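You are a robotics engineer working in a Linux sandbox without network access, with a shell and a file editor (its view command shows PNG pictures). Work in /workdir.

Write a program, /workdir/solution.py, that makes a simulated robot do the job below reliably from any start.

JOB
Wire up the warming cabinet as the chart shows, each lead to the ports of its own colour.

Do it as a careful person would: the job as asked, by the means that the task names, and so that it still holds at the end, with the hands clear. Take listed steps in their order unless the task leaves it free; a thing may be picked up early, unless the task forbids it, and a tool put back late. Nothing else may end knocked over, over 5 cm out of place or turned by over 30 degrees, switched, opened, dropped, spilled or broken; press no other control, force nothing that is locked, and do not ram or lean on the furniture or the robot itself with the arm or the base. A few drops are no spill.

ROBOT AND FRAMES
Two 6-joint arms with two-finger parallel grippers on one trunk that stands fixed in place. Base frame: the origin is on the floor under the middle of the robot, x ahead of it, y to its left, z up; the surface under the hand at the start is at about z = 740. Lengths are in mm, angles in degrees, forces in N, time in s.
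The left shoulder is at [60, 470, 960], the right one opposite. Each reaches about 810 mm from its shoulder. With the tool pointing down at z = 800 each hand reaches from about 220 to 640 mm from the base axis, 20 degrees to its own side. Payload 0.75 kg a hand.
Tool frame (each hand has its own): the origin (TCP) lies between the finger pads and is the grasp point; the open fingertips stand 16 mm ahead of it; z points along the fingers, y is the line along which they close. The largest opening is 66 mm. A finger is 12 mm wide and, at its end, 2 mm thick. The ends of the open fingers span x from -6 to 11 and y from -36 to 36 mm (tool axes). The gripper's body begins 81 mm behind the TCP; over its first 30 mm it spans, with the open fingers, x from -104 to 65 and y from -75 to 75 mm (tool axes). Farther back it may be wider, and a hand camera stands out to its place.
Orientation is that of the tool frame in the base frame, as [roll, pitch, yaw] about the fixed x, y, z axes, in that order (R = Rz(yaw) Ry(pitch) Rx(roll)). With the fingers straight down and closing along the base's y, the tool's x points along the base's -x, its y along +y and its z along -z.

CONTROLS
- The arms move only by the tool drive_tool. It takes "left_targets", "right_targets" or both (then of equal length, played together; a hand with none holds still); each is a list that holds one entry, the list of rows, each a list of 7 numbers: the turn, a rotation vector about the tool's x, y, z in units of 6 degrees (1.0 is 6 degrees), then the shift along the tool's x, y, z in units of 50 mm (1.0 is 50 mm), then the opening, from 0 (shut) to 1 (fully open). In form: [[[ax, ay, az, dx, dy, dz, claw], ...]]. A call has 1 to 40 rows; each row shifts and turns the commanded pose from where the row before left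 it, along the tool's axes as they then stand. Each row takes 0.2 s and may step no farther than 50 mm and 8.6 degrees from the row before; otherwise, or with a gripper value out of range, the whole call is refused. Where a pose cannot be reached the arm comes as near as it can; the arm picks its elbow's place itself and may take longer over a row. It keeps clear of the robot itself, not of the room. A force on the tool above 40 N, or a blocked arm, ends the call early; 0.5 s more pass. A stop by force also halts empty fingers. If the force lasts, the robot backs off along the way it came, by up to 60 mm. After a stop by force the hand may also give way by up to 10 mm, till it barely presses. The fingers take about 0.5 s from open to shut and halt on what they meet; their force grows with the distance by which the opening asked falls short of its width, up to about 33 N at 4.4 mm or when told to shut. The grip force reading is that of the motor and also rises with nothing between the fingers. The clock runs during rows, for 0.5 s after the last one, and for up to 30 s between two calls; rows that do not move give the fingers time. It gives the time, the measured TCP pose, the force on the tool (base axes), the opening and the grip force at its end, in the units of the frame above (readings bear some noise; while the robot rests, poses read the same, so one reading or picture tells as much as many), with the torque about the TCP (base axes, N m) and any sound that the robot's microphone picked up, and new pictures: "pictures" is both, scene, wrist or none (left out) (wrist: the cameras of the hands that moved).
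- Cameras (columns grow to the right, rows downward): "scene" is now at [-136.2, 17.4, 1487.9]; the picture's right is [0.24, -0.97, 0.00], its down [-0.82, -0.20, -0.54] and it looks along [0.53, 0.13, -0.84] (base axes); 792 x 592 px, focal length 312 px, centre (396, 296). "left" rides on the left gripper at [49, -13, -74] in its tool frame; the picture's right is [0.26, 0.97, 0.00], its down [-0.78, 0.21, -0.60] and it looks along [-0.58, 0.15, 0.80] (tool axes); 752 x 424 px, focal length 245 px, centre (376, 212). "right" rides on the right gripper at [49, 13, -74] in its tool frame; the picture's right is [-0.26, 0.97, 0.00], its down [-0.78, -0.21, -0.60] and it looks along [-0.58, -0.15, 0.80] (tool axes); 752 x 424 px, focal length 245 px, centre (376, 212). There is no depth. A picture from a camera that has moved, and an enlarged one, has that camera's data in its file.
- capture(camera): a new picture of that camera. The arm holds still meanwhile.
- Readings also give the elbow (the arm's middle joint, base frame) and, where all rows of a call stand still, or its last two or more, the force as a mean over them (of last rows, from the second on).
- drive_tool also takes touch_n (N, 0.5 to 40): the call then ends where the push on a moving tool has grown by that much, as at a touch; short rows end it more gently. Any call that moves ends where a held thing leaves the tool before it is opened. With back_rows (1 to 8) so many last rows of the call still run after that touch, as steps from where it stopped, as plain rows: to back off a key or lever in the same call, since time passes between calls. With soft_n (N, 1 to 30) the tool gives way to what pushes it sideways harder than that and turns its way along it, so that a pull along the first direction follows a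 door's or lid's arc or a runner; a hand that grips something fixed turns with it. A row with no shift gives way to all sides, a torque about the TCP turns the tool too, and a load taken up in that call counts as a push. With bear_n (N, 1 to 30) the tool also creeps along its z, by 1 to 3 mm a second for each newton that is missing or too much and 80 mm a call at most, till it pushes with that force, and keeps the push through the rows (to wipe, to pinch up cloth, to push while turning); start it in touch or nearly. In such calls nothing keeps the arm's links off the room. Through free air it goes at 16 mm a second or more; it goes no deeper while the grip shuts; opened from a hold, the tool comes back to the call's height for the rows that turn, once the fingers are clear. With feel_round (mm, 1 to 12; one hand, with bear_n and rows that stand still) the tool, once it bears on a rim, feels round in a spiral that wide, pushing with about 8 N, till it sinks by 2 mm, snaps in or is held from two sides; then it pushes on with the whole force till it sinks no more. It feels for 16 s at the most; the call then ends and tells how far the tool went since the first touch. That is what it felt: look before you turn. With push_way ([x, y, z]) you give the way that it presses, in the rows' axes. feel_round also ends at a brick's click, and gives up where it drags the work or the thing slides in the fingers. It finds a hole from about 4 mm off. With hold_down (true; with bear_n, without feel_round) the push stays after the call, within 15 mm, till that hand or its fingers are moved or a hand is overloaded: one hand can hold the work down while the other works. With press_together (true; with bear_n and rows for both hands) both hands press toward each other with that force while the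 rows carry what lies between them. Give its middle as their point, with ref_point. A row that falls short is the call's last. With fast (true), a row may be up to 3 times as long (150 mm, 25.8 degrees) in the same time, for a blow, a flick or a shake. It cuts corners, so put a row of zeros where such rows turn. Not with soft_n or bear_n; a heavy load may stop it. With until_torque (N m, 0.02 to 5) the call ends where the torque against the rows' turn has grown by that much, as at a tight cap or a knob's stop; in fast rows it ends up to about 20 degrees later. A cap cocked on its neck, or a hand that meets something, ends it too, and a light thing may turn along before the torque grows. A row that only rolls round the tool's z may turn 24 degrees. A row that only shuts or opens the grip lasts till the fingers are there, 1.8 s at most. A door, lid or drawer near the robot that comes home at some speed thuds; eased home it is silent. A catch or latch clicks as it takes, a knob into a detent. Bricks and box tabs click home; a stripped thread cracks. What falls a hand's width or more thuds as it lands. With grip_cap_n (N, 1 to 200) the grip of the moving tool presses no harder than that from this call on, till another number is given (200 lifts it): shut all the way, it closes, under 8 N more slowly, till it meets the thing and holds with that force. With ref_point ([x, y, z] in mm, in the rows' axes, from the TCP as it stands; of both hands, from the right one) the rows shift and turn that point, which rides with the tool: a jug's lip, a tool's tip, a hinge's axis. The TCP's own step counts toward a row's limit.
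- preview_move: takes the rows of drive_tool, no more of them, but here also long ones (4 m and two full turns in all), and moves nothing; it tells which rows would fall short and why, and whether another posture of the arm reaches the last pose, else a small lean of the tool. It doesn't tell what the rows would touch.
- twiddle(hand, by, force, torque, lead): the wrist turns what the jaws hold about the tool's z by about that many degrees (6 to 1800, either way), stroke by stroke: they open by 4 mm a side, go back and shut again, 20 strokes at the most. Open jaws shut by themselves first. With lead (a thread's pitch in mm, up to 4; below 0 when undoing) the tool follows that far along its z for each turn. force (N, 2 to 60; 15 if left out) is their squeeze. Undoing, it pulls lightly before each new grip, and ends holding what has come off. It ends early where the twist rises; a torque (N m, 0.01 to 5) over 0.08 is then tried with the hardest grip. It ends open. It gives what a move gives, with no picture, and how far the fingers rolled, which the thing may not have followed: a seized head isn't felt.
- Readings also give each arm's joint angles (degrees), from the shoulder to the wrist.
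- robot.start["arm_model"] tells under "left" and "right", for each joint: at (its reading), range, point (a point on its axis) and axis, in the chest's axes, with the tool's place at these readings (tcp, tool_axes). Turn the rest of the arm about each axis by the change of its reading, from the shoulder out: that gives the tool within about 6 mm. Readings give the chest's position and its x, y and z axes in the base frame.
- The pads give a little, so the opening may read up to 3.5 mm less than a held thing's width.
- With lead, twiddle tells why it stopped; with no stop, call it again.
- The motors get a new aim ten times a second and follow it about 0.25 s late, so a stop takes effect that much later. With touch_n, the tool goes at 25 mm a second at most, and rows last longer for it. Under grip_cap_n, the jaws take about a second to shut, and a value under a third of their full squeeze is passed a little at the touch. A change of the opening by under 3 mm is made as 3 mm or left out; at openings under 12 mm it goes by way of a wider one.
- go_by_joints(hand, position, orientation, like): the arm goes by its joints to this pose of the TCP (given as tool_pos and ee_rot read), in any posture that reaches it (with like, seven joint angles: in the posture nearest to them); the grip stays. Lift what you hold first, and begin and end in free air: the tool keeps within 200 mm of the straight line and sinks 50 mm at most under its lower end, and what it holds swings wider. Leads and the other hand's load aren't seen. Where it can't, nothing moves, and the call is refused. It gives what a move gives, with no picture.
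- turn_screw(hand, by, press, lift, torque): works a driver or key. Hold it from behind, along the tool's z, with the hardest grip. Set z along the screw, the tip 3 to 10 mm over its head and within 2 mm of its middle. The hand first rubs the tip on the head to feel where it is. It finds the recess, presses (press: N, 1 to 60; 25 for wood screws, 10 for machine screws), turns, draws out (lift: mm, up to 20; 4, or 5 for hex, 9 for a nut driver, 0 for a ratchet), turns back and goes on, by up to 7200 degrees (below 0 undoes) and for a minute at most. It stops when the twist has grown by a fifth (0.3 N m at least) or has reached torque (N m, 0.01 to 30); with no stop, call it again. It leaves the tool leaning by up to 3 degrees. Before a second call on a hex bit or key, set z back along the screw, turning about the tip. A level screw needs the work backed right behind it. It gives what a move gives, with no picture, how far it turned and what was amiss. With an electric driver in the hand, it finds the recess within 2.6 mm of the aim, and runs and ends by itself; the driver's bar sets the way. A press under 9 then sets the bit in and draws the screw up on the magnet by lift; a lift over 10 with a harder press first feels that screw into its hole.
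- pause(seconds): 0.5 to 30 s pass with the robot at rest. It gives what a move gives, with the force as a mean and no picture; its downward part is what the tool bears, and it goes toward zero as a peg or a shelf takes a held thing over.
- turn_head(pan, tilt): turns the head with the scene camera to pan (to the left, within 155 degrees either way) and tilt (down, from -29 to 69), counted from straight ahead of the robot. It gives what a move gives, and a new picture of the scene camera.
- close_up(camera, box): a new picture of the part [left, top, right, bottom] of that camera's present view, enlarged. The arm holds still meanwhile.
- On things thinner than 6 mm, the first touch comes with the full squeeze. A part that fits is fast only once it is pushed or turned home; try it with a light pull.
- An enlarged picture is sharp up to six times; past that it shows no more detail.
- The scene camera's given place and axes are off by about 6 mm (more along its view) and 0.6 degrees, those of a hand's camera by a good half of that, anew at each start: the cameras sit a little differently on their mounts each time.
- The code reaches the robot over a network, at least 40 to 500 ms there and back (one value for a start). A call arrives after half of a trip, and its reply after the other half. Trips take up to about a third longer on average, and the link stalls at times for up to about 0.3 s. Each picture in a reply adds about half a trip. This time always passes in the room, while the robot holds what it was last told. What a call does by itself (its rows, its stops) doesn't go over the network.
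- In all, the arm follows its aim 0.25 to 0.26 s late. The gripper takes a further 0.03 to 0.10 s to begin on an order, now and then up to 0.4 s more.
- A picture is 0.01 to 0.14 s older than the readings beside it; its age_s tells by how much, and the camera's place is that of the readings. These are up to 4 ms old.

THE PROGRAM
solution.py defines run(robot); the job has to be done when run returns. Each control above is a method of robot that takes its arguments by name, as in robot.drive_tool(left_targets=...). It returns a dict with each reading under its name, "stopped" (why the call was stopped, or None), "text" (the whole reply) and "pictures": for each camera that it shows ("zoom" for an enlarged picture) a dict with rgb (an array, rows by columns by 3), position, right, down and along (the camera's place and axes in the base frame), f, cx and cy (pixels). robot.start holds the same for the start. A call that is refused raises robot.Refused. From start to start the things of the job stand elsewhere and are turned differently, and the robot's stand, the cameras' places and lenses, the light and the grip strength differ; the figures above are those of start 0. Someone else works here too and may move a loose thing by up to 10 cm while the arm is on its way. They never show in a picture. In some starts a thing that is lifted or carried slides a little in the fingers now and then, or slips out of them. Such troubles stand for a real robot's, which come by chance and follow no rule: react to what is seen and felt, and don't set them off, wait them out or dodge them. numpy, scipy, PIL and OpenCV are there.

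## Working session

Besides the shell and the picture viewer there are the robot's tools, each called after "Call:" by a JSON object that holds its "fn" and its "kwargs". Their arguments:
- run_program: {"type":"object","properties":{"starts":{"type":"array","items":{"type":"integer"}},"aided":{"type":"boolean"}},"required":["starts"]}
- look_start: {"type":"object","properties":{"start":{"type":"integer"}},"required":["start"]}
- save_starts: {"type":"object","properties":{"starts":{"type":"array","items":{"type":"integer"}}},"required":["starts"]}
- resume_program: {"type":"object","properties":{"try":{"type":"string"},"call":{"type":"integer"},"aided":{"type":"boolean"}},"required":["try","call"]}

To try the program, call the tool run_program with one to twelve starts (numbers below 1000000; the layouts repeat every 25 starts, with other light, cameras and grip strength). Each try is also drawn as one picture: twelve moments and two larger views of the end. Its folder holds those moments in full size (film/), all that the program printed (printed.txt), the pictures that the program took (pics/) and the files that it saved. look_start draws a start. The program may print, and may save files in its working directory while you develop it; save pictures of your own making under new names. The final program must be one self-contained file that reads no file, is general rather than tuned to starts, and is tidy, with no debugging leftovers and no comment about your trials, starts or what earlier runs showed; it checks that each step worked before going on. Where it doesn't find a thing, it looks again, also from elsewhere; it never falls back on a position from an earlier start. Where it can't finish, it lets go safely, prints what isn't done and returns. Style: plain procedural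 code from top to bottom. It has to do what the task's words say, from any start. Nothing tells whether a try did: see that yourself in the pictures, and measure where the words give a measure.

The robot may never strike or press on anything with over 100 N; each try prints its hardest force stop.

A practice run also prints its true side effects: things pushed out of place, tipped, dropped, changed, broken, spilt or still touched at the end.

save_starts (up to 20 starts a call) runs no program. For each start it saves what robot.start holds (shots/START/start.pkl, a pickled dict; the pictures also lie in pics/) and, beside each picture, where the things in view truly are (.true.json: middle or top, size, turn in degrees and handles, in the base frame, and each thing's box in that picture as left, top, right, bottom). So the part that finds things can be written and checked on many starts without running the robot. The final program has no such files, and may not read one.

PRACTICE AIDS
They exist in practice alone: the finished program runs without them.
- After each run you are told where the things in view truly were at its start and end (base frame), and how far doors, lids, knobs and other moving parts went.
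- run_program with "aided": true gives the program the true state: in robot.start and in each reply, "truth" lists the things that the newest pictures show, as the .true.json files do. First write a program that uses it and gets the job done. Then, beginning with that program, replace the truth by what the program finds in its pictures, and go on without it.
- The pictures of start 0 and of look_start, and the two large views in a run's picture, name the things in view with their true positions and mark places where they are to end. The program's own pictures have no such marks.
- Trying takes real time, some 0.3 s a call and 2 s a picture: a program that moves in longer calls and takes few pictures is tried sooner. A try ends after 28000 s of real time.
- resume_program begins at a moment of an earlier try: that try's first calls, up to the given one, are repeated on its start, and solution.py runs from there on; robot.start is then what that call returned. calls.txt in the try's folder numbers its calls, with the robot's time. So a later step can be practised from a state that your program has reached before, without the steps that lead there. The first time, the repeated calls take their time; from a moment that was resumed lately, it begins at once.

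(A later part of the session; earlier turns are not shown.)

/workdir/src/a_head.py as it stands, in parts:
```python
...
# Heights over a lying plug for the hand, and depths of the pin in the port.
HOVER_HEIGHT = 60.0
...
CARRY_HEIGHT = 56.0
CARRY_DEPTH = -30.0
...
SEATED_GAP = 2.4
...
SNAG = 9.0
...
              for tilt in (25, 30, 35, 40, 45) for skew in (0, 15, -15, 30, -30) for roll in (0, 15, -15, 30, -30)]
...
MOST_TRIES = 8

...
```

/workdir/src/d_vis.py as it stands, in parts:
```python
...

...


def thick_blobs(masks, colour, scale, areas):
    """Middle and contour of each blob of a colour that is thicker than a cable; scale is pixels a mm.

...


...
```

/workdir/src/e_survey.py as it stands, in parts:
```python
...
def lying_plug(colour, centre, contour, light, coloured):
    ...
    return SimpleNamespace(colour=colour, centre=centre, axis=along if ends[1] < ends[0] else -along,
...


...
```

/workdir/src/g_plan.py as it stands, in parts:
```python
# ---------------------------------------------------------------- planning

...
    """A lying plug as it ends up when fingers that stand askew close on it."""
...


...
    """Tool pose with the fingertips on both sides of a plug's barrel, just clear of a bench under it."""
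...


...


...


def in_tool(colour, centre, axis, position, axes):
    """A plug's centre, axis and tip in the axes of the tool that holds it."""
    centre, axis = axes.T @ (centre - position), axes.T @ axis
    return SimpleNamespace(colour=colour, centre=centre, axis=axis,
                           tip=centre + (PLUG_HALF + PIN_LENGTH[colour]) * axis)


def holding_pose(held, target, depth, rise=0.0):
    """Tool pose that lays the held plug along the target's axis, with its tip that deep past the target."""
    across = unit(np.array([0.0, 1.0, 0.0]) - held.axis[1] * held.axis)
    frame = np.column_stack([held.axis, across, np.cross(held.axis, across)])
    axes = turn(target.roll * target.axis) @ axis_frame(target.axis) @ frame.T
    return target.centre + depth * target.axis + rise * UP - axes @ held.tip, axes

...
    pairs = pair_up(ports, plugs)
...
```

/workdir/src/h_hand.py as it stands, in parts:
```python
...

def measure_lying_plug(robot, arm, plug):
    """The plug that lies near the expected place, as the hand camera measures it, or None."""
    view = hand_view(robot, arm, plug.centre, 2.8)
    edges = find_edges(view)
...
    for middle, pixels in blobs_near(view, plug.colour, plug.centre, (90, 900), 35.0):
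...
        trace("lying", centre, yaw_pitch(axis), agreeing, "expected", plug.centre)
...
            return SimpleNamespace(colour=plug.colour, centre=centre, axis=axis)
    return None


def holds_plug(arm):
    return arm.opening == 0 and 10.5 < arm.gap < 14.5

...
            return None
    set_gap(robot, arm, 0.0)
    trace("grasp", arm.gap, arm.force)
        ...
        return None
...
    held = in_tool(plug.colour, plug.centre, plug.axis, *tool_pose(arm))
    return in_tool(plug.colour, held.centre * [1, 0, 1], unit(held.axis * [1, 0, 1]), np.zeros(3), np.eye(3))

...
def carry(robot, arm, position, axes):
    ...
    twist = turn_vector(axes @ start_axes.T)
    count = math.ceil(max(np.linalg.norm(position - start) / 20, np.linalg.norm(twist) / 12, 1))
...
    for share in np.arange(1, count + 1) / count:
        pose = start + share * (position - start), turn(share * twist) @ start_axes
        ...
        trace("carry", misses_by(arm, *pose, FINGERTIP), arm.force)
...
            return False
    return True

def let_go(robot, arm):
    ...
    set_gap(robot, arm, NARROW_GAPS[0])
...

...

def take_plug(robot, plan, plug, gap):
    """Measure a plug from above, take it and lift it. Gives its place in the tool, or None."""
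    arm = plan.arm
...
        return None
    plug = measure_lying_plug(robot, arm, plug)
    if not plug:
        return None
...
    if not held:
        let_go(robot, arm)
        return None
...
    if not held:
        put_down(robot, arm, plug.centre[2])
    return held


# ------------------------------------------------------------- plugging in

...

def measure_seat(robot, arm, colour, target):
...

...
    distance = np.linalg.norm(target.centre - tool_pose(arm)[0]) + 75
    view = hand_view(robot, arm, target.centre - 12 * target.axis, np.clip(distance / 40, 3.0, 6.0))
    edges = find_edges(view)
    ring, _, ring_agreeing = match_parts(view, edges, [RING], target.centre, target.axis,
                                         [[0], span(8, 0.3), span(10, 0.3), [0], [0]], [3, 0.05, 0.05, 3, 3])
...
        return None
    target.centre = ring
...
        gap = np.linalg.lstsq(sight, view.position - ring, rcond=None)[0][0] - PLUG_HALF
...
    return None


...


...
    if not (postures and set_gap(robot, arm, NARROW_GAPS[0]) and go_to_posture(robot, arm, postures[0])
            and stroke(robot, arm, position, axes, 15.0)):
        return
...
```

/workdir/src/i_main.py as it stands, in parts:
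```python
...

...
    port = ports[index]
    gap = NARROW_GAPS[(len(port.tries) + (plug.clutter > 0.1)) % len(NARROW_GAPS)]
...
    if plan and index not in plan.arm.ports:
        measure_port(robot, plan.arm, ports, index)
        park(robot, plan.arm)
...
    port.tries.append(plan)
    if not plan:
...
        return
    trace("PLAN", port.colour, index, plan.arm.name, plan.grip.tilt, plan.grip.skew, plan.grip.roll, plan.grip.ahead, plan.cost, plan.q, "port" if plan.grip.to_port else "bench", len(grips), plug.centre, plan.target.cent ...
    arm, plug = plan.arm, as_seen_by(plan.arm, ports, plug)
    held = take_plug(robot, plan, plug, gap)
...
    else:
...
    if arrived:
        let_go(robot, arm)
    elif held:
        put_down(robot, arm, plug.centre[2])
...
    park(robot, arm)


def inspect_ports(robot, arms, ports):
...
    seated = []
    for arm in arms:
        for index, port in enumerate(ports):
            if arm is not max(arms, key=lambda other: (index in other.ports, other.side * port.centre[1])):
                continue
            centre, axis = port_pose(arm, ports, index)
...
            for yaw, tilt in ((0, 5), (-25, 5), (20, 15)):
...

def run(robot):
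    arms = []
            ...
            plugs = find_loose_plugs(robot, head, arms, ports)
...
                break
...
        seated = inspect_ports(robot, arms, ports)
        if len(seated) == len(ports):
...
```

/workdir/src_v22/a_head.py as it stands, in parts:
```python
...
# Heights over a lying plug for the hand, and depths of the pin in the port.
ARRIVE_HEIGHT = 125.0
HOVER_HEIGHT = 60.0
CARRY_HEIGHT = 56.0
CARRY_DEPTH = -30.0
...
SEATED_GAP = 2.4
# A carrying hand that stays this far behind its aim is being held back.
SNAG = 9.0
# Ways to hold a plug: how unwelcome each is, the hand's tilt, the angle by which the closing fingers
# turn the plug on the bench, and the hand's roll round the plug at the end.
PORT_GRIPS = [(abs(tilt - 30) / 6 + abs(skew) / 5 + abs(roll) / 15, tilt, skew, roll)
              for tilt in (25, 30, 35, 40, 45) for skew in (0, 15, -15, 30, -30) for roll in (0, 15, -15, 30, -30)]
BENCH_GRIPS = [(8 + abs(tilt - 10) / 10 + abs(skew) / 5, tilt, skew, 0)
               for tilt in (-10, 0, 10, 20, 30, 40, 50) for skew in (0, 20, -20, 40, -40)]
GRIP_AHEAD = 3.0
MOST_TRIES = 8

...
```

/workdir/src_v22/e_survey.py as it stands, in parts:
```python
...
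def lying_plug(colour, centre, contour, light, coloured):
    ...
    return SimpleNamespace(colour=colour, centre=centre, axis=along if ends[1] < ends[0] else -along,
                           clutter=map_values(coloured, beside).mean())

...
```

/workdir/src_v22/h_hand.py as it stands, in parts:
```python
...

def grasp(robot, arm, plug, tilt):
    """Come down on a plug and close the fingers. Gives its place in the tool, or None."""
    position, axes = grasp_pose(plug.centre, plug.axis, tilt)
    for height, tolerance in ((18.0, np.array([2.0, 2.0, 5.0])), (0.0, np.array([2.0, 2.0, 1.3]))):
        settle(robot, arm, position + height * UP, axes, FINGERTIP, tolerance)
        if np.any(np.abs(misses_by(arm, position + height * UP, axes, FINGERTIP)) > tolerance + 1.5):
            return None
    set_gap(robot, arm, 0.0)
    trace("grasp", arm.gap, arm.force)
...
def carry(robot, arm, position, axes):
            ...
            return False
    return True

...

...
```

View /tmp/a.png

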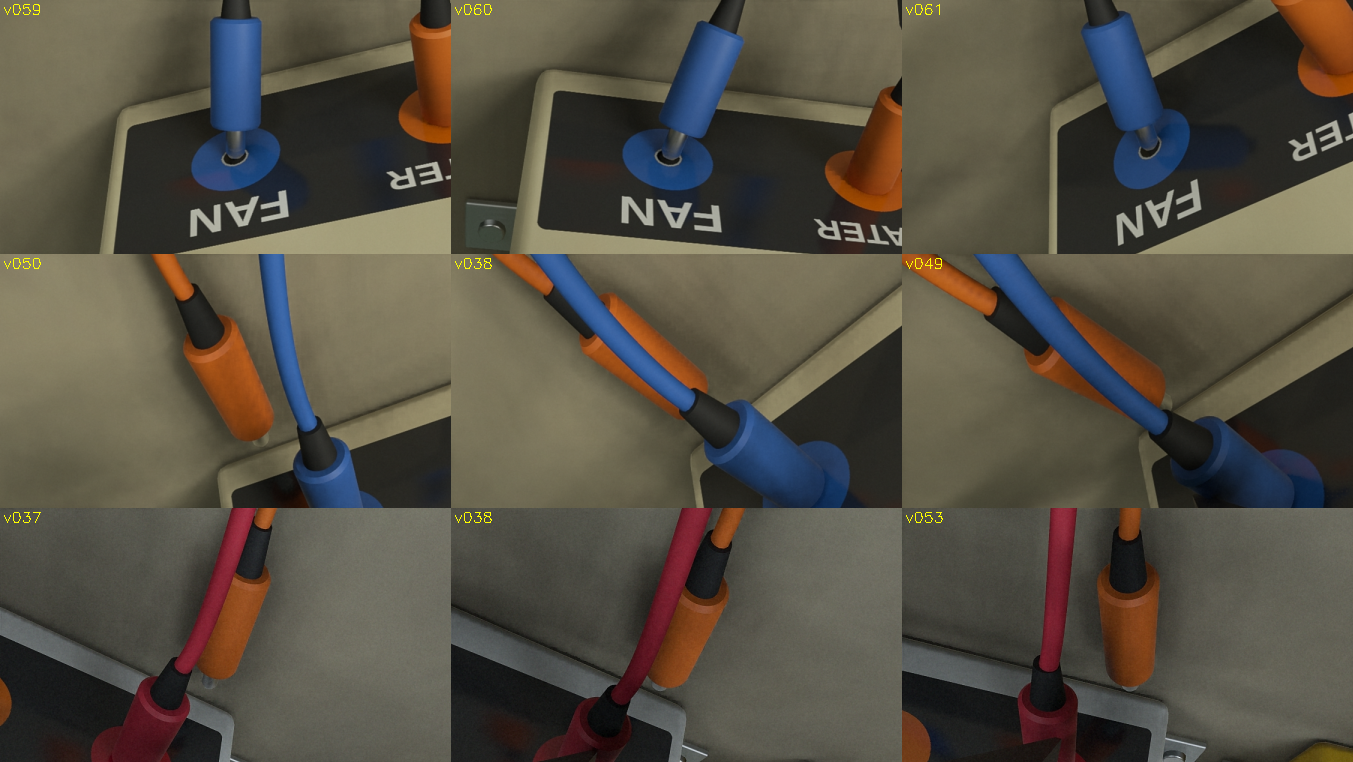

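```bash
cd /workdir && rm -rf src_v22 && cp -r src src_v22 && python - <<'EOF'
import re
def sub(path, old, new, n=1):
    s=open(path).read()
    assert s.count(old)>=1, (path, old)
    if n==1: assert s.count(old)==1, (path, old, s.count(old))
    open(path,'w').write(s.replace(old,new))

sub('src/a_head.py', '''# A carrying hand that stays this far behind its aim is being held back.
SNAG = 9.0
# Ways to hold a plug: how unwelcome each is, the hand's tilt, the angle by which the closing fingers
# turn the plug on the bench, and the hand's roll round the plug at the end.
PORT_GRIPS = [(abs(tilt - 30) / 6 + abs(skew) / 5 + abs(roll) / 15, tilt, skew, roll)
              for tilt in (25, 30, 35, 40, 45) for skew in (0, 15, -15, 30, -30) for roll in (0, 15, -15, 30, -30)]
BENCH_GRIPS = [(8 + abs(tilt - 10) / 10 + abs(skew) / 5, tilt, skew, 0)
               for tilt in (-10, 0, 10, 20, 30, 40, 50) for skew in (0, 20, -20, 40, -40)]
GRIP_AHEAD = 3.0
''', '''# A carrying hand that falls this far behind its aim is being held back.
SNAG = 9.0
# Ways to hold a plug for its port or for another place on the bench: how unwelcome each is, the hand's tilt,
# the angle by which the closing fingers turn the plug, how far ahead of its middle they close,
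# and the hand's roll round the plug at the end.
PORT_GRIPS = [SimpleNamespace(to_port=True, effort=abs(tilt - 30) / 6 + abs(skew) / 5 + abs(roll) / 15,
                              tilt=tilt, skew=skew, ahead=3.0, roll=roll)
              for tilt in (25, 30, 35, 40, 45) for skew in (0, 15, -15, 30, -30) for roll in (0, 15, -15, 30, -30)]
BENCH_GRIPS = [SimpleNamespace(to_port=False, effort=8 + abs(tilt - 20) / 10 + abs(skew) / 5 + abs(ahead) / 5,
                               tilt=tilt, skew=skew, ahead=ahead, roll=0)
               for tilt in (0, 10, 20, 30, 40, 50) for skew in (0, 20, -20, 40, -40) for ahead in (0.0, -10.0)]
SEATING_GRIP = SimpleNamespace(tilt=35, skew=0, ahead=3.0)
''')

open('src/g_plan.py','w').write('''# ---------------------------------------------------------------- planning

def turned_in_grip(plug, grip):
    """A lying plug as it ends up when fingers that stand askew close on it."""
    axis = turn(grip.skew * UP) @ plug.axis
    return SimpleNamespace(colour=plug.colour, centre=plug.centre + grip.ahead * (plug.axis - axis), axis=axis)


def grasp_pose(plug, grip):
    """Tool pose with the fingertips on both sides of a plug's barrel, just clear of a bench under it."""
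    axes = hand_axes(yaw_pitch(plug.axis)[0] + grip.skew, grip.tilt)
    tip_over_bench = 0.8 + 5 * math.sin(math.radians(grip.tilt))
    point = FINGERTIP - [0, 0, (PLUG_RADIUS - tip_over_bench) / math.cos(math.radians(grip.tilt))]
    return plug.centre + grip.ahead * plug.axis - axes @ point, axes


def stand_off(position, axes, height):
    """The pose drawn back along the fingers till it is higher by so much."""
    return position + axes[:, 2] * height / axes[2, 2], axes


def hover_pose(plug, grip):
    """The pose from which the hand camera sees a lying plug well."""
    position, axes = grasp_pose(plug, grip)
    return position + HOVER_HEIGHT * UP - 1.6 * max(0.0, grip.tilt - 30) * turned_in_grip(plug, grip).axis, axes


def in_tool(colour, centre, axis, position, axes):
    """A plug's centre, axis and tip in the axes of the tool that holds it."""
    centre, axis = axes.T @ (centre - position), axes.T @ axis
    return SimpleNamespace(colour=colour, centre=centre, axis=axis,
                           tip=centre + (PLUG_HALF + PIN_LENGTH[colour]) * axis)


def holding_pose(held, target, depth, rise=0.0):
    """Tool pose that lays the held plug along the target's axis, with its tip that deep past the target."""
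    across = unit(np.array([0.0, 1.0, 0.0]) - held.axis[1] * held.axis)
    frame = np.column_stack([held.axis, across, np.cross(held.axis, across)])
    axes = turn(target.roll * target.axis) @ axis_frame(target.axis) @ frame.T
    return target.centre + depth * target.axis + rise * UP - axes @ held.tip, axes


def seated_plugs(arm, ports):
    """Points along the plugs that are in their ports."""
    poses = [port_pose(arm, ports, index) for index, port in enumerate(ports) if port.filled]
    return np.reshape([centre - out * axis for centre, axis in poses for out in range(0, 37, 4)], (-1, 3))


def way_up(held, position, axes, obstacles):
    """Poses that lift a held plug, first drawing it back where it lies under one that is in its port."""
    plug = position + np.linspace(2 * held.centre - held.tip, held.tip, 8) @ axes.T
    over = [x for x, y, _ in obstacles if np.linalg.norm(plug[:, :2] - [x, y], axis=1).min() < 22]
    back = np.array([plug[:, 0].max() + 14 - min(over, default=math.inf), 0.0, 0.0]).clip(0)
    return [(position - back + height * UP, axes) for height in ([8.0, CARRY_HEIGHT] if over else [CARRY_HEIGHT])]


def way_to_port(held, target):
    return [holding_pose(held, target, CARRY_DEPTH, CARRY_HEIGHT + PLUG_RADIUS - PORT_HEIGHT),
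            holding_pose(held, target, CARRY_DEPTH), holding_pose(held, target, PIN_LENGTH[held.colour])]


def way_to_bench(held, target):
    return [holding_pose(held, target, 0.0, CARRY_HEIGHT), holding_pose(held, target, 0.0, 2.5)]


def clear_of_boxes(arm, ports, poses):
    """The row of boxes ends a little past the outer ports; the taller cabinet begins right of the green one."""
    places = np.array([port_pose(arm, ports, index)[0] for index in range(len(ports))])
    green = next(place for place, port in zip(places, ports) if port.colour == "green")
    x, y, z = np.vstack([position + HAND_CORNERS @ axes.T for position, axes in poses]).T
    before = x < np.interp(-y, -places[:, 1], places[:, 0]) - 2
    beside = (y > places[0, 1] + 78) | (y < places[-1, 1] - 55)
    return np.all(before | beside | (z > np.where(y < green[1] - 70, CABINET_TOP, BOX_TOP)))


def clear_of_plugs(obstacles, position, axes):
    """The narrowly opened fingers make a wedge that has to stay off the plugs in their ports."""
    x, y, z = ((obstacles - position) @ axes - FINGERTIP).T
    outside = np.max([z, x - 5 + 0.163 * z, 0.369 * z - 5 - x, np.abs(y) - 15 + 0.532 * z], axis=0)
    return np.all(outside > PLUG_RADIUS + 1)


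def strain(arm, q, poses):
    """How awkward the straight ways from q through the poses are; infinite where the arm can't follow."""
    path = [q]
    for pose in poses:
        line = line_of_joints(arm, path[-1], *pose, 30.0)
        if line is None:
            return math.inf
        path += line
        position, axes, _ = chain(arm, path[-1])
        corners = position + HAND_CORNERS @ axes.T
        if np.any((corners[:, 0] < PLATFORM_X) & (corners[:, 2] < PLATFORM_Z)):
            return math.inf
    wrist, elbow = np.abs(np.array(path)[:, [4, 2]]).min(0)
    return math.inf if wrist < 6 else max(0.0, 20 - wrist) ** 2 / 25 + max(0.0, 80 - elbow) / 12


def as_seen_by(arm, ports, plug):
    return SimpleNamespace(colour=plug.colour, centre=from_head(arm, ports, plug.centre), axis=plug.axis)


def overhang(ports, index, place):
    """From 0 to 1, how much a plug in this port and its lead would hang over a plug that lies at that place."""
    port = ports[index]
    other_end = [other.centre[1] for other in ports if other.colour == port.colour and other is not port]
    side = 1 if other_end and other_end[0] > port.centre[1] else -1
    back = np.linspace(5, 195, 20)
    lead = port.centre[:2] + np.column_stack([-back, side * 130 * (back / 200) ** 4])
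    return max(0.0, np.max(1 - np.linalg.norm(lead - place[:2], axis=1) / np.where(back < 30, 85, 45)))


def free_place(ports, plug, index):
    """A place on the bench near a plug's port, off other leads and out from under the other ports."""
    patch = np.stack(np.meshgrid(span(26, 2), span(22, 2), [0]), -1).reshape(-1, 3)
    foot = ports[index].centre - (PORT_HEIGHT - PLUG_RADIUS) * UP

    def cost(place):
        return (10 * sum(overhang(ports, other, place) ** 2 for other in range(len(ports)) if other != index)
                + 30 * map_values(plug.coloured, place + patch).mean()
                + abs(place[1] - foot[1]) / 100 + np.linalg.norm(place - plug.centre) / 200)

    return min((foot + [x, y, 0] for x in (-60, -85) for y in span(110, 10)), key=cost)


def extra_effort(arm, grip, tries):
    """Grips like those that were tried before count as harder."""
    return sum(3 * (arm is tried.arm and abs(grip.tilt - tried.grip.tilt) <= 5 and grip.skew == tried.grip.skew)
               + (grip.to_port == tried.grip.to_port) for tried in tries if tried)


def plan_job(arms, ports, plug, index, grips):
    """The easiest of these ways to take a plug to its port or to a free place on the bench; None if there is none."""
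    options = [(grip.effort + extra_effort(arm, grip, ports[index].tries), arm, grip) for grip in grips for arm in arms]
    place = free_place(ports, plug, index) + PLUG_HALF * heading(0)
    best = None
    for effort, arm, grip in sorted(options, key=lambda option: option[0]):
        if best and effort >= best.cost:
            break
        centre, axis = port_pose(arm, ports, index)
        target = SimpleNamespace(centre=centre if grip.to_port else from_head(arm, ports, place), axis=axis,
                                 roll=grip.roll)
        lying, obstacles = as_seen_by(arm, ports, plug), seated_plugs(arm, ports)
        taking, hover, turned = grasp_pose(lying, grip), hover_pose(lying, grip), turned_in_grip(lying, grip)
        held = in_tool(plug.colour, turned.centre, turned.axis, *taking)
        poses = [hover, stand_off(*taking, ENTRY_HEIGHT), taking, *way_up(held, *taking, obstacles),
                 *(way_to_port if grip.to_port else way_to_bench)(held, target)]
        if not (clear_of_boxes(arm, ports, poses) and clear_of_plugs(obstacles, *taking)):
            continue
        for q in postures_for(arm, hover[0] + ARRIVE_HEIGHT * UP, hover[1]):
            cost = effort + strain(arm, q, poses) + np.abs(q[[3, 5]]).max() / 200
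            if cost < (best.cost if best else math.inf):
                best = SimpleNamespace(cost=cost, arm=arm, q=q, grip=grip, target=target, obstacles=obstacles)
    return best


def pair_up(ports, plugs):
    """Loose plugs with the empty ports of their colour, matched so that no lead crosses itself."""
    pairs = []
    for colour in HUES:
        empty = [index for index, port in enumerate(ports) if port.colour == colour and not port.filled]
        loose = sorted((plug for plug in plugs if plug.colour == colour), key=lambda plug: -plug.centre[1])
        if len(loose) == len(empty):
            pairs += zip(loose, empty)
        elif empty:
            pairs += [(plug, min(empty, key=lambda index: np.linalg.norm(ports[index].centre - plug.centre)))
                      for plug in loose]
    return [(plug, index) for plug, index in pairs if len(ports[index].tries) < MOST_TRIES]


def awkwardness(ports, plugs, plug, index):
    """Low for a plug that lies free, and whose lead will neither sweep over another plug nor come to hang over one."""
    port = ports[index]
    others = [other.centre for other in plugs if other is not plug]
    covers = np.array([overhang(ports, index, other) for other in others])
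    sweeps = sum((other[1] - plug.centre[1]) * (other[1] - port.centre[1]) < 0 for other in others)
    return (np.sum(3 * covers + 8 * (covers > 0.5)) + sweeps + 8 * plug.clutter
            + (port.centre[0] - plug.centre[0]) / 200 + 2 * len(port.tries))


def next_move(ports, plugs):
    """The plug to take next, its port and the grips for it. A plug that another would cover is laid aside first."""
    pairs = pair_up(ports, plugs)
    plug, index = min(pairs, key=lambda pair: awkwardness(ports, plugs, *pair))
    for other, other_index in pairs:
        if other is not plug and overhang(ports, index, other.centre) > 0.5 and len(ports[other_index].tries) < 3:
            return other, other_index, BENCH_GRIPS
    return plug, index, PORT_GRIPS + BENCH_GRIPS


''')
sub('src/a_head.py','''ARRIVE_HEIGHT = 125.0
HOVER_HEIGHT = 60.0
''','''HOVER_HEIGHT = 60.0
ARRIVE_HEIGHT = 65.0  # over the hovering hand
ENTRY_HEIGHT = 50.0
''')
sub('src/e_survey.py','''clutter=map_values(coloured, beside).mean())''','''clutter=map_values(coloured, beside).mean(), coloured=coloured)''')

h='src/h_hand.py'
s=open(h).read()
a=s.index('def measure_lying_plug'); b=s.index('def holds_plug')
s=s[:a]+'''def measure_lying_plug(robot, arm, plug):
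    """The plug that lies near the expected place, as the hand camera measures it, or None."""
    view = hand_view(robot, arm, plug.centre, 2.8)
    edges = find_edges(view)
    guesses = []
    for middle, pixels in blobs_near(view, plug.colour, plug.centre, (90, 900), 35.0):
        pixels, centre = clear_of_fingers(arm, view, pixels), at_height(view, ray(view, middle), plug.centre[2])
        if len(pixels) >= 30:
            guesses += [fit_round_body(view, pixels, [BARREL, BOOT], centre, plug.axis, [0.01, 0.01, 3.0, 0.2, 2.0])[:2]]
    spans = [span(5, 0.6), span(1.6, 0.4), span(4, 0.5), span(5, 2.5), span(12, 4)]
    wide_spans = [span(12, 0.8), span(8, 0.5), span(2, 1), span(15, 3), [0]]
    for guess, search in [(guess, spans) for guess in guesses] + [((plug.centre, plug.axis), wide_spans)]:
        centre, axis, agreeing = match_parts(view, edges, [BARREL, BOOT], *guess, search, [0.02] * 5)
        trace("lying", centre, yaw_pitch(axis), agreeing, "expected", plug.centre)
        if (agreeing > 110 and -5 < centre[2] - plug.centre[2] < 10 and angle_between(axis, plug.axis) < 30
                and share_of_colour(view, plug.colour, centre, axis) > 0.3):
            return SimpleNamespace(colour=plug.colour, centre=centre, axis=axis)
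    return None


'''+s[b:]
open(h,'w').write(s)
sub('src/d_vis.py','''def thick_blobs(''','''def share_of_colour(view, colour, centre, axis):
    """How much of a plug's barrel at this pose shows that colour."""
    barrel = np.zeros(view.rgb.shape[:2], np.uint8)
    cv2.fillConvexPoly(barrel, outline(view, round_body(centre, axis, BARREL)).astype(np.int32), 1)
    return np.sum(barrel & colour_masks(as_hsv(view.rgb))[colour]) / max(np.sum(barrel), 1)


def thick_blobs(''')
sub(h,'''def grasp(robot, arm, plug, tilt):
    """Come down on a plug and close the fingers. Gives its place in the tool, or None."""
    position, axes = grasp_pose(plug.centre, plug.axis, tilt)
    for height, tolerance in ((18.0, np.array([2.0, 2.0, 5.0])), (0.0, np.array([2.0, 2.0, 1.3]))):
        settle(robot, arm, position + height * UP, axes, FINGERTIP, tolerance)
        if np.any(np.abs(misses_by(arm, position + height * UP, axes, FINGERTIP)) > tolerance + 1.5):
            return None
''','''def grasp(robot, arm, plug, grip):
    """Come down on a plug along the fingers and close them. Gives its place in the tool, or None."""
    for height, tolerance in ((ENTRY_HEIGHT, [5.0, 5.0, 8.0]), (18.0, [2.0, 2.0, 5.0]), (0.0, [2.0, 2.0, 1.3])):
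        pose = stand_off(*grasp_pose(plug, grip), height)
        settle(robot, arm, *pose, FINGERTIP, tolerance)
        if np.any(np.abs(misses_by(arm, *pose, FINGERTIP)) - tolerance > 1.5):
            return None
''')
sub(h,'''    held = in_tool(plug.colour, plug.centre, plug.axis, *tool_pose(arm))
''','''    plug = turned_in_grip(plug, grip)
    held = in_tool(plug.colour, plug.centre, plug.axis, *tool_pose(arm))
''')
sub(h,'''    count = math.ceil(max(np.linalg.norm(position - start) / 20, np.linalg.norm(twist) / 12, 1))
''','''    count = math.ceil(max(np.linalg.norm(position - start) / 20, np.linalg.norm(twist) / 12, 1))
    behind = math.inf
''')
sub(h,'''        if np.linalg.norm(misses_by(arm, *pose, FINGERTIP)) > SNAG:
            return False
''','''        before, behind = behind, np.linalg.norm(misses_by(arm, *pose, FINGERTIP))
        if behind > max(SNAG, before + 4):
            return False
''')
sub(h,'''    stroke(robot, arm, *stand_off(*tool_pose(arm)), 8.0)''','''    stroke(robot, arm, *stand_off(*tool_pose(arm), ENTRY_HEIGHT), 8.0)''')
s=open(h).read()
a=s.index('def take_plug'); b=s.index('# ------------------------------------------------------------- plugging in')
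s=s[:a]+'''def take_plug(robot, plan, plug, gap):
    """Measure a plug from above, take it and lift it. Gives its place in the tool, or None."""
    arm = plan.arm
    if not (set_gap(robot, arm, gap + abs(plan.grip.skew) / 4) and go_to_posture(robot, arm, plan.q)
            and stroke(robot, arm, *hover_pose(plug, plan.grip), 15.0)):
        return None
    plug = measure_lying_plug(robot, arm, plug)
    if not plug:
        return None
    held = grasp(robot, arm, plug, plan.grip)
    if not held:
        let_go(robot, arm)
        return None
    lifted = all(carry(robot, arm, *pose) for pose in way_up(held, *tool_pose(arm), plan.obstacles))
    held = look_at_held(robot, arm, held) if lifted else None
    if not held:
        put_down(robot, arm, plug.centre[2])
    return held


'''+s[b:]
a=s.index('def measure_seat')
s=s[:a]+'''def measure_seat(robot, arm, colour, target):
    """The plug in a port, with the gap between its barrel and the port's face, or None if none is seen there.

    A plug that hangs crooked by its pin is given as not straight."""
    distance = np.linalg.norm(target.centre - tool_pose(arm)[0]) + 75
    view = hand_view(robot, arm, target.centre - 12 * target.axis, np.clip(distance / 40, 3.0, 6.0))
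    edges = find_edges(view)
    ring, _, ring_agreeing = match_parts(view, edges, [RING], target.centre, target.axis,
                                         [[0], span(8, 0.3), span(10, 0.3), [0], [0]], [3, 0.05, 0.05, 3, 3])
    if ring_agreeing < 60:
        trace("seat no ring", ring_agreeing)
        return None
    target.centre = ring
    pivoted = [[(along - PLUG_HALF - 4, radius) for along, radius in part] for part in (BARREL, BOOT)]
    for straight, spans, firmness in (
            (True, [span(6, 0.3), span(0.9, 0.3), span(0.6, 0.3), span(4, 2), span(4, 2)], [0.02, 1, 1, 0.3, 0.3]),
            (False, [span(6, 0.6) - 3, span(2, 1), span(3, 1), span(30, 3), span(24, 3) - 22], [0.1, 0.3, 0.3, 0.02, 0.02])):
        pivot, axis, agreeing = match_parts(view, edges, pivoted, ring, target.axis, spans, firmness)
        centre = pivot - (PLUG_HALF + 4) * axis
        sight = np.column_stack([-target.axis, view.position - centre])
        gap = np.linalg.lstsq(sight, view.position - ring, rcond=None)[0][0] - PLUG_HALF
        trace("seat", straight, ring_agreeing, gap, agreeing, share_of_colour(view, colour, centre, axis), centre, yaw_pitch(axis))
        if agreeing > 90 and share_of_colour(view, colour, centre, axis) > 0.5:
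            return SimpleNamespace(colour=colour, straight=straight, gap=gap, axis=target.axis if straight else axis,
                                   centre=ring - (PLUG_HALF + gap) * target.axis if straight else centre)
    return None


def is_home(plug):
    return plug.straight and plug.gap <= SEATED_GAP


def set_right(robot, arm, plug, target):
    """Push home a plug that stands part way out of its port, or lay one that hangs crooked on the bench."""
    taking = grasp_pose(plug, SEATING_GRIP)
    position, axes = stand_off(*taking, ENTRY_HEIGHT)
    postures = [q for q in postures_for(arm, position + ARRIVE_HEIGHT * UP, axes)
                if strain(arm, q, [(position, axes), taking]) < math.inf]
    if not (postures and set_gap(robot, arm, NARROW_GAPS[0]) and go_to_posture(robot, arm, postures[0])
            and stroke(robot, arm, position, axes, 15.0)):
        return
    plug = measure_seat(robot, arm, plug.colour, target)
    if not plug or is_home(plug):
        return
    held = grasp(robot, arm, plug, SEATING_GRIP)
    if held and not plug.straight:
        put_down(robot, arm, target.centre[2] - PORT_HEIGHT + PLUG_HALF)
        return
    if held:
        push_home(robot, arm, held, target, STRIDES[-1])
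    let_go(robot, arm)


'''
open(h,'w').write(s)

m='src/i_main.py'
s=open(m).read()
a=s.index('def move_plug'); b=s.index('def run(')
s=s[:a]+'''def move_plug(robot, arms, ports, plug, index, grips):
    """One try at taking a plug to its port, or to a better place on the bench."""
    port = ports[index]
    gap = NARROW_GAPS[(len(port.tries) + (plug.clutter > 0.1)) % len(NARROW_GAPS)]
    plan = plan_job(arms, ports, plug, index, grips)
    if plan and index not in plan.arm.ports:
        measure_port(robot, plan.arm, ports, index)
        park(robot, plan.arm)
        plan = plan_job([plan.arm], ports, plug, index, grips)
    port.tries.append(plan)
    if not plan:
        trace("NOPLAN", port.colour, index, plug.centre, plug.axis)
        return
    trace("PLAN", port.colour, index, plan.arm.name, plan.grip.tilt, plan.grip.skew, plan.grip.roll, plan.grip.ahead, plan.cost, plan.q, "port" if plan.grip.to_port else "bench", len(grips), plug.centre, plan.target.centre, "call", robot.n[0])
    arm, plug = plan.arm, as_seen_by(plan.arm, ports, plug)
    held = take_plug(robot, plan, plug, gap)
    if held and plan.grip.to_port:
        arrived = port.filled = plug_in(robot, arm, held, plan.target)
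    else:
        arrived = held and all(carry(robot, arm, *pose) for pose in way_to_bench(held, plan.target))
    if arrived:
        let_go(robot, arm)
    elif held:
        put_down(robot, arm, plug.centre[2])
    trace("RESULT", port.colour, index, bool(arrived))
    park(robot, arm)


def inspect_ports(robot, arms, ports):
    """Look at every port from near by, and see to a plug that isn't home. Gives the ports seen to be right."""
    seated = []
    for arm in arms:
        for index, port in enumerate(ports):
            if arm is not max(arms, key=lambda other: (index in other.ports, other.side * port.centre[1])):
                continue
            centre, axis = port_pose(arm, ports, index)
            target, plug = SimpleNamespace(centre=centre, axis=axis, roll=0), None
            for yaw, tilt in ((0, 5), (-25, 5), (20, 15)):
                if not plug and look_at(robot, arm, centre, yaw * arm.side, tilt, 225.0):
                    plug = measure_seat(robot, arm, port.colour, target)
            port.filled = bool(plug) and plug.straight
            if plug and is_home(plug):
                seated.append(port)
            elif plug:
                set_right(robot, arm, plug, target)
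                park(robot, arm)
        park(robot, arm)
    return seated


'''+s[b:]
open(m,'w').write(s)
sub(m,'''            pairs = pair_up(ports, plugs)
            if not pairs:
                break
            move_plug(robot, arms, ports, *min(pairs, key=lambda pair: awkwardness(ports, plugs, *pair)))
''','''            if not pair_up(ports, plugs):
                break
            move_plug(robot, arms, ports, *next_move(ports, plugs))
''')
EOF
sh dev/b.sh; cat dev/ly.py dev/off.py; cat dev/sv.py | head -30
```

```text
exec(open('/workdir/dev/off.py').read())
import re,time
from multiprocessing import Pool
cases=[]; RUNS=sorted(glob.glob('/workdir/runs/02[01]*'))
for run in RUNS+['/workdir/runs/018_start%d'%i for i in (2,4,6)]+['/workdir/runs/017_start0']:
    L=open(run+'/trace.txt').read()
    for m in re.finditer(r'PLAN (\w+) \d (\w+) (\d+).*\nview (\d+).*\nlying \[(.*?)\] \[(.*?)\] (\S+)',L):
        cases.append((os.path.basename(run),m[1],int(m[3]),int(m[4]),np.array(m[5].split(),float),np.array(m[6].split(),float),float(m[7])))
cases=[c for c in cases if not (c[0]=='021_start21' and c[3]>36)]+[('021_start20','blue',45,30,np.zeros(3),np.array([30.,0]),0),('021_start21','red',45,15,np.zeros(3),np.array([-12.,0]),0)]
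def one(c):
    run,col,tilt,n,c0,yp,g0=c
    v=load(run,n); arm=SimpleNamespace(gap=v.gap)
    globals()['hand_view']=lambda *a: v
    got=[]
    globals()['trace']=lambda *a: got.append(a)
    t=time.time()
    p=measure_lying_plug(None,arm,SimpleNamespace(colour=col,centre=v.point,axis=heading(yp[0]+3)))
    return c,p,got[-1][3] if got else 0,time.time()-t
if __name__=='__main__':
    with Pool(2) as P: R=P.map(one,cases)
    for c,p,g,t in R:
        if p is None or g<c[6]-25 or g<160 or np.linalg.norm(p.centre-c[4])>1.5: print(c[:4],c[4],c[5],c[6],'->',None if p is None else (p.centre,np.round(yaw_pitch(p.axis),1)),'%.0f'%g)
    print(len(R),np.mean([r[3] for r in R]))
import glob,pickle,sys,os
src=''.join(open(f).read() for f in sorted(glob.glob('/workdir/src/[a-z]_*.py')))
exec(src)
np.set_printoptions(precision=2,suppress=True,linewidth=200)
def trace(*a): pass
def load(run,n):
    d=pickle.load(open(f'/workdir/runs/{run}/v{n:03d}.pkl','rb')); v=SimpleNamespace(**d)
    v.rgb=cv2.imread(f'/workdir/runs/{run}/v{n:03d}.png')[:,:,::-1].copy(); return v
def bright(v,k=2):
    g=(v.rgb.astype(np.float32)/255)**0.5*255
    return cv2.resize(g.astype(np.uint8)[:,:,::-1],None,fx=k,fy=k,interpolation=cv2.INTER_CUBIC)
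def dots(im,px,col,k=2,r=1):
    for p in px: cv2.circle(im,(int(round((p[0]*k-.5)*16)),int(round((p[1]*k-.5)*16))),r*16,col,-1,cv2.LINE_AA,4)
def poly(im,px,col,k=2):
    cv2.polylines(im,[np.rint((px*k-.5)*16).astype(np.int32)],True,col,1,cv2.LINE_AA,4)
exec(open('/workdir/dev/off.py').read())
import json
def rundir(s): return f'/workdir/runs/0{13 if s<13 else 14}_start{s}'
def true_plugs(s):
    out={}
    for f in glob.glob(f'/workdir/shots/{s}/pics/*.true.json'):
        d=json.load(open(f)); d=d['things'] if isinstance(d,dict) else d
        for t in d:
            if t['name'].endswith('plug'): out[(t['name'].split()[0],tuple(t['centre']))]=t['yaw']+90
    return out
if __name__=='__main__':
  for s in range(1,25):
    head,ports,plugs=pickle.load(open(rundir(s)+'/survey.pkl','rb'))
    ports.sort(key=lambda p:-p.centre[1])
    T=true_plugs(s); err=[];ye=[]
    for p in plugs:
        k=min((k for k in T if k[0]==p.colour),key=lambda k:np.linalg.norm(p.centre-k[1]))
        err.append(np.linalg.norm(p.centre-k[1])); ye.append(abs((yaw_pitch(p.axis)[0]-T[k]+180)%360-180))
    print(s,' '.join('%s%d,%d'%(p.colour[0],*p.centre[:2]) for p in ports),'|',len(plugs),'err %.0f yaw %.0f'%(max(err),max(ye)))
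```

```bash
cd /workdir && cat > dev/ly.py <<'EOF'
exec(open('/workdir/dev/off.py').read())
import re,time
from multiprocessing import Pool
cases=[]; RUNS=[r for p in sys.argv[1:] for r in sorted(glob.glob('/workdir/runs/'+p+'*'))]
for run in RUNS:
    L=open(run+'/trace.txt').read()
    for m in re.finditer(r'PLAN (\w+) \d (\w+) (\d+).*\nview (\d+).*\nlying \[(.*?)\] \[(.*?)\] (\S+)',L):
        cases.append((os.path.basename(run),m[1],int(m[3]),int(m[4]),np.array(m[5].split(),float),np.array(m[6].split(),float),float(m[7])))
def one(c):
    run,col,tilt,n,c0,yp,g0=c
    v=load(run,n); arm=SimpleNamespace(gap=v.gap)
    globals()['hand_view']=lambda *a: v
    got=[]
    globals()['trace']=lambda *a: got.append(a)
    t=time.time()
    if os.environ.get('WIDE'): globals()['blobs_near']=lambda *a: []
    p=measure_lying_plug(None,arm,SimpleNamespace(colour=col,centre=v.point,axis=heading(yp[0]+3 if g0>100 else 2)))
    return c,p,got[-1][3] if got else 0,time.time()-t,len(got),p and share_of_colour(v,col,p.centre,p.axis)
if __name__=='__main__':
    with Pool(2) as P: R=P.map(one,cases)
    for c,p,g,t,k,sh in R:
        if p is None or g<c[6]-25 or g<160 or k>1 or sh<0.8 or np.linalg.norm(p.centre-c[4])>1.5: print(c[:4],c[4],c[5],c[6],'->',None if p is None else (p.centre,np.round(yaw_pitch(p.axis),1),round(sh,2)),'%.0f'%g,k,'%.1fs'%t)
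    print(len(R),np.mean([r[3] for r in R]))
EOF
cat > dev/se.py <<'EOF'
exec(open('/workdir/dev/off.py').read())
import re,time
from multiprocessing import Pool
cases=[]
for run in [r for p in sys.argv[1:] for r in sorted(glob.glob('/workdir/runs/'+p+'*'))]:
    for m in re.finditer(r'view (\d+).*\nseat \[.*?\] (\S+) (\S+) (\S+) (\S+)',open(run+'/trace.txt').read()):
        cases.append((os.path.basename(run),int(m[1]),float(m[3]),float(m[4])))
def one(c):
    v=load(c[0],c[1]); globals()['hand_view']=lambda *a: v; globals()['tool_pose']=lambda a:(v.tool,)
    got=[]; globals()['trace']=lambda *a: got.append(a)
    tg=SimpleNamespace(centre=v.point+[12,0,0],axis=heading(0))
    col=max(HUES,key=lambda k:colour_masks(as_hsv(v.rgb))[k][150:280,300:450].sum())
    p=measure_seat(None,None,col,tg)
    return c,col,p,got
if __name__=='__main__':
    with Pool(2) as P: R=P.map(one,cases)
    for c,col,p,got in R:
        if not p or not p.straight or abs(p.gap-c[2])>0.4: print(c,col,p and (p.straight,round(p.gap,2)),[(round(g[4]),round(g[5],2),g[6],np.round(g[7])) for g in got if len(g)>4])
    print(len(R))
EOF
time python dev/ly.py 022; time python dev/se.py 022_start14 022_start16 022_start17
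```

```text
('022_start14', 'green', 40, 31) [368.92 -74.95 746.98] [-3.53  0.16] 174.75 -> (array([368.92, -74.95, 746.98]), array([-3.5,  0.2]), np.float64(0.75)) 175 1 2.9s
('022_start14', 'orange', 35, 38) [ 429.07 -394.34  739.05] [-69.54  -3.83] 25.06 -> (array([ 416.58, -373.69,  747.44]), array([-1.3, -0.4]), np.float64(0.52)) 165 2 4.7s
('022_start14', 'orange', 45, 49) [ 424.23 -370.59  748.63] [-48.07 -30.11] 17.86 -> (array([ 416.4 , -373.12,  747.64]), array([-1.,  0.]), np.float64(0.49)) 158 2 4.9s
('022_start17', 'blue', 40, 36) [ 318.5  -352.48  747.83] [-5.71 -0.4 ] 233.51 -> (array([ 318.5 , -352.48,  747.83]), array([-5.7, -0.4]), np.float64(0.79)) 234 1 4.4s
('022_start17', 'blue', 50, 38) [ 383.28 -402.3   747.42] [-0.06 -0.69] 175.8 -> (array([ 383.28, -402.3 ,  747.42]), array([-0.1, -0.7]), np.float64(0.65)) 176 1 2.1s
('022_start17', 'blue', 50, 44) [ 383.61 -400.86  747.87] [ 0.42 -0.66] 190.66 -> (array([ 383.61, -400.86,  747.87]), array([ 0.4, -0.7]), np.float64(0.65)) 191 1 1.7s
('022_start17', 'blue', 40, 58) [ 381.98 -402.42  747.67] [-0.63 -0.37] 219.0 -> (array([ 381.98, -402.42,  747.67]), array([-0.6, -0.4]), np.float64(0.8)) 219 1 2.6s
('022_start17', 'blue', 50, 60) [ 385.92 -403.83  747.76] [-0.44 -0.7 ] 216.81 -> (array([ 385.92, -403.83,  747.76]), array([-0.4, -0.7]), np.float64(0.59)) 217 1 3.1s
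('022_start20', 'red', 45, 15) [472.83 332.65 746.9 ] [-7.56 -0.66] 213.06 -> (array([472.83, 332.65, 746.9 ]), array([-7.6, -0.7]), np.float64(0.78)) 213 1 2.5s
('022_start20', 'green', 40, 34) [413.92 -96.05 747.03] [ 2.18 -0.55] 222.93 -> (array([413.92, -96.05, 747.03]), array([ 2.2, -0.6]), np.float64(0.77)) 223 1 2.4s
('022_start21', 'green', 30, 28) [420.24   5.08 746.76] [-6.86  0.28] 242.19 -> (array([420.24,   5.08, 746.76]), array([-6.9,  0.3]), np.float64(0.78)) 242 1 3.5s
('022_start21', 'blue', 30, 31) [443.58 116.28 746.86] [-10.27   0.17] 209.46 -> (array([443.58, 116.28, 746.86]), array([-10.3,   0.2]), np.float64(0.79)) 209 1 4.4s
('022_start21', 'blue', 40, 37) [ 388.75 -200.36  746.77] [ 2.63 -0.72] 195.66 -> (array([ 388.75, -200.36,  746.77]), array([ 2.6, -0.7]), np.float64(0.76)) 196 1 2.4s
('022_start24', 'green', 40, 31) [429.93 -65.94 747.76] [1.15 0.01] 235.29 -> (array([429.93, -65.94, 747.76]), array([1.2, 0. ]), np.float64(0.8)) 235 1 3.0s
('022_start24', 'orange', 30, 37) [454.73  68.96 747.9 ] [10.64  1.11] 148.39 -> (array([454.72,  68.96, 747.91]), array([10.6,  1.1]), np.float64(0.64)) 148 1 1.5s
('022_start24', 'orange', 40, 38) [486.31  82.24 721.99] [ 7.13 13.92] 133.24 -> (array([454.66,  68.72, 748.19]), array([10.7,  0.3]), np.float64(0.59)) 139 2 5.5s
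('022_start24', 'orange', 30, 44) [454.39  68.79 748.44] [10.79  0.59] 164.1 -> (array([454.39,  68.79, 748.44]), array([10.8,  0.6]), np.float64(0.73)) 164 1 1.1s
('022_start24', 'orange', 30, 47) [454.33  68.78 748.63] [11.04  0.29] 179.46 -> (array([454.33,  68.78, 748.63]), array([11. ,  0.3]), np.float64(0.52)) 179 1 2.7s
('022_start24', 'orange', 20, 50) [454.06  68.59 748.97] [10.74  0.13] 164.26 -> (array([454.06,  68.59, 748.97]), array([10.7,  0.1]), np.float64(0.7)) 164 1 1.2s
('022_start24', 'orange', 40, 53) [454.45  69.52 748.44] [12.23 -0.25] 232.06 -> (array([454.45,  69.52, 748.44]), array([12.2, -0.3]), np.float64(0.78)) 232 1 3.1s
('022_start24', 'red', 40, 56) [442.51  31.89 748.14] [25.79  0.11] 182.74 -> (array([442.51,  31.89, 748.14]), array([25.8,  0.1]), np.float64(0.73)) 183 1 3.6s
('022_start24', 'red', 50, 62) [420.92 209.34 748.86] [26.4  -0.26] 209.98 -> (array([420.92, 209.34, 748.86]), array([26.4, -0.3]), np.float64(0.7)) 210 1 2.8s
101 3.027015150183498
('022_start14', 59, 1.44, 32.38) blue (False, np.float64(12.61)) [(21, np.float64(0.72), array([ 435.36, -353.18,  781.04]), array([-3., -4.])), (204, np.float64(0.95), array([ 428.6 , -349.41,  769.67]), array([-16.,  26.]))]
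('022_start14', 60, 4.95, 38.57) blue (False, np.float64(14.0)) [(85, np.float64(0.84), array([ 437.21, -351.65,  774.31]), array([-8.,  4.])), (205, np.float64(0.97), array([ 428.49, -349.43,  770.6 ]), array([-16.,  28.]))]
('022_start14', 61, -2.4, 31.22) blue (False, np.float64(10.44)) [(31, np.float64(0.55), array([ 436.18, -355.3 ,  781.43]), array([-0., -3.])), (158, np.float64(0.93), array([ 428.85, -349.74,  770.28]), array([-18.,  17.]))]
('022_start14', 63, 0.26, 171.91) red (True, np.float64(0.96)) [(206, np.float64(0.89), array([420.92,  62.29, 779.87]), array([1., 1.]))]
('022_start14', 68, -2.64, 19.02) blue (False, np.float64(11.54)) [(39, np.float64(0.71), array([ 432.84, -353.08,  778.59]), array([-7.,  4.])), (163, np.float64(0.95), array([ 429.91, -349.61,  769.79]), array([-15.,  24.]))]
('022_start14', 69, 5.26, 37.66) blue (False, np.float64(13.55)) [(79, np.float64(0.85), array([ 433.74, -351.96,  776.84]), array([-6., -1.])), (178, np.float64(0.95), array([ 429.07, -349.39,  770.33]), array([-13.,  19.]))]
('022_start14', 70, -2.35, 24.89) blue (False, np.float64(10.4)) [(25, np.float64(0.4), array([ 435.4 , -358.12,  781.61]), array([ 3., -4.])), (154, np.float64(0.93), array([ 428.8 , -349.74,  769.89]), array([-17.,  17.]))]
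('022_start14', 77, -1.65, 24.43) blue (False, np.float64(12.58)) [(22, np.float64(0.75), array([ 436.19, -352.86,  781.05]), array([-5., -5.])), (202, np.float64(0.95), array([ 428.62, -349.35,  769.82]), array([-16.,  26.]))]
('022_start14', 78, 4.88, 42.42) blue (False, np.float64(13.98)) [(70, np.float64(0.85), array([ 432.63, -352.13,  777.67]), array([-6., -2.])), (204, np.float64(0.96), array([ 428.4 , -349.35,  770.49]), array([-16.,  28.]))]
('022_start14', 79, -2.51, 32.32) blue (False, np.float64(10.71)) [(36, np.float64(0.55), array([ 436.23, -355.24,  781.66]), array([-1., -3.])), (186, np.float64(0.92), array([ 428.34, -349.31,  770.52]), array([-16.,  23.]))]
('022_start17', 64, -1.05, 16.84) red None [(17, np.float64(0.33), array([428.54, 167.25, 779.92]), array([-4.,  3.])), (33, np.float64(0.33), array([427.17, 153.39, 784.67]), array([30., -2.]))]
('022_start17', 65, 1.09, 27.07) red None [(33, np.float64(0.23), array([423.72, 163.04, 782.31]), array([ 3., -9.])), (29, np.float64(0.33), array([427.35, 176.74, 785.08]), array([-30.,  -3.]))]
('022_start17', 66, 3.06, 21.59) red None [(26, np.float64(0.21), array([423.58, 165.64, 779.37]), array([1., 2.])), (35, np.float64(0.38), array([428.98, 153.83, 780.17]), array([29.,  7.]))]
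('022_start17', 72, 1.53, 33.23) blue None [(33, np.float64(0.21), array([ 434.42, -403.92,  780.54]), array([ 3., -8.])), (31, np.float64(0.33), array([ 438.62, -390.38,  782.81]), array([-30.,  -0.]))]
('022_start17', 73, 1.68, 31.36) blue None [(34, np.float64(0.21), array([ 433.53, -399.84,  781.38]), array([-3., -8.])), (29, np.float64(0.32), array([ 438.93, -413.04,  782.66]), array([31.,  0.]))]
('022_start17', 74, 3.41, 33.84) blue None [(32, np.float64(0.2), array([ 434.06, -401.69,  778.05]), array([-3.,  4.])), (42, np.float64(0.25), array([ 437.03, -406.34,  781.11]), array([ 7., -2.]))]
('022_start17', 75, -1.19, 27.23) red None [(28, np.float64(0.41), array([434.46, 164.55, 775.47]), array([ 0., 15.])), (30, np.float64(0.33), array([426.48, 153.33, 785.56]), array([30., -3.]))]
('022_start17', 76, 1.52, 24.48) red None [(24, np.float64(0.22), array([423.04, 163.11, 782.49]), array([ 3., -7.])), (32, np.float64(0.33), array([427.32, 176.5 , 785.16]), array([-30.,  -2.]))]
('022_start17', 77, 3.64, 22.44) red None [(26, np.float64(0.21), array([423.18, 165.96, 780.14]), array([-0.,  2.])), (34, np.float64(0.37), array([429.21, 154.07, 780.12]), array([29.,  7.]))]
('022_start17', 83, 1.49, 31.5) blue None [(35, np.float64(0.21), array([ 433.74, -403.54,  781.09]), array([ 3., -9.])), (33, np.float64(0.33), array([ 438.58, -390.03,  782.62]), array([-30.,  -1.]))]
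('022_start17', 84, 1.79, 27.64) blue None [(35, np.float64(0.21), array([ 433.8 , -399.87,  781.01]), array([ -3., -10.])), (30, np.float64(0.32), array([ 437.78, -413.03,  784.03]), array([30., -1.]))]
('022_start17', 85, 3.22, 32.75) blue None [(24, np.float64(0.31), array([ 437.93, -401.13,  779.82]), array([-4., -4.])), (44, np.float64(0.36), array([ 438.33, -389.48,  780.28]), array([-29.,   7.]))]
('022_start17', 86, -1.07, 28.47) red None [(33, np.float64(0.42), array([434.8 , 165.18, 775.36]), array([-0., 16.])), (31, np.float64(0.33), array([425.47, 153.18, 786.55]), array([29., -4.]))]
('022_start17', 87, 0.77, 29.81) red None [(29, np.float64(0.22), array([423.12, 163.12, 782.31]), array([ 3., -7.])), (33, np.float64(0.28), array([427.17, 154.04, 785.39]), array([31., -0.]))]
('022_start17', 88, 3.34, 25.25) red None [(26, np.float64(0.21), array([423.31, 165.56, 779.62]), array([1., 2.])), (32, np.float64(0.38), array([428.86, 153.85, 780.22]), array([29.,  6.]))]
('022_start17', 94, 1.44, 35.27) blue None [(27, np.float64(0.19), array([ 433.96, -402.68,  779.36]), array([ 3., -3.])), (33, np.float64(0.32), array([ 439.08, -390.22,  782.22]), array([-30.,  -0.]))]
('022_start17', 95, 1.77, 31.51) blue None [(34, np.float64(0.21), array([ 433.25, -399.61,  782.  ]), array([-3., -9.])), (32, np.float64(0.32), array([ 437.54, -413.17,  784.36]), array([30., -2.]))]
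('022_start17', 96, 3.1, 28.48) blue None [(33, np.float64(0.2), array([ 433.73, -400.94,  779.28]), array([-5.,  2.])), (42, np.float64(0.36), array([ 438.56, -389.56,  780.25]), array([-29.,   6.]))]
67
real	2m36.919s
user	4m47.029s
sys	0m9.092s

real	1m13.672s
user	2m12.715s
sys	0m1.094s
```

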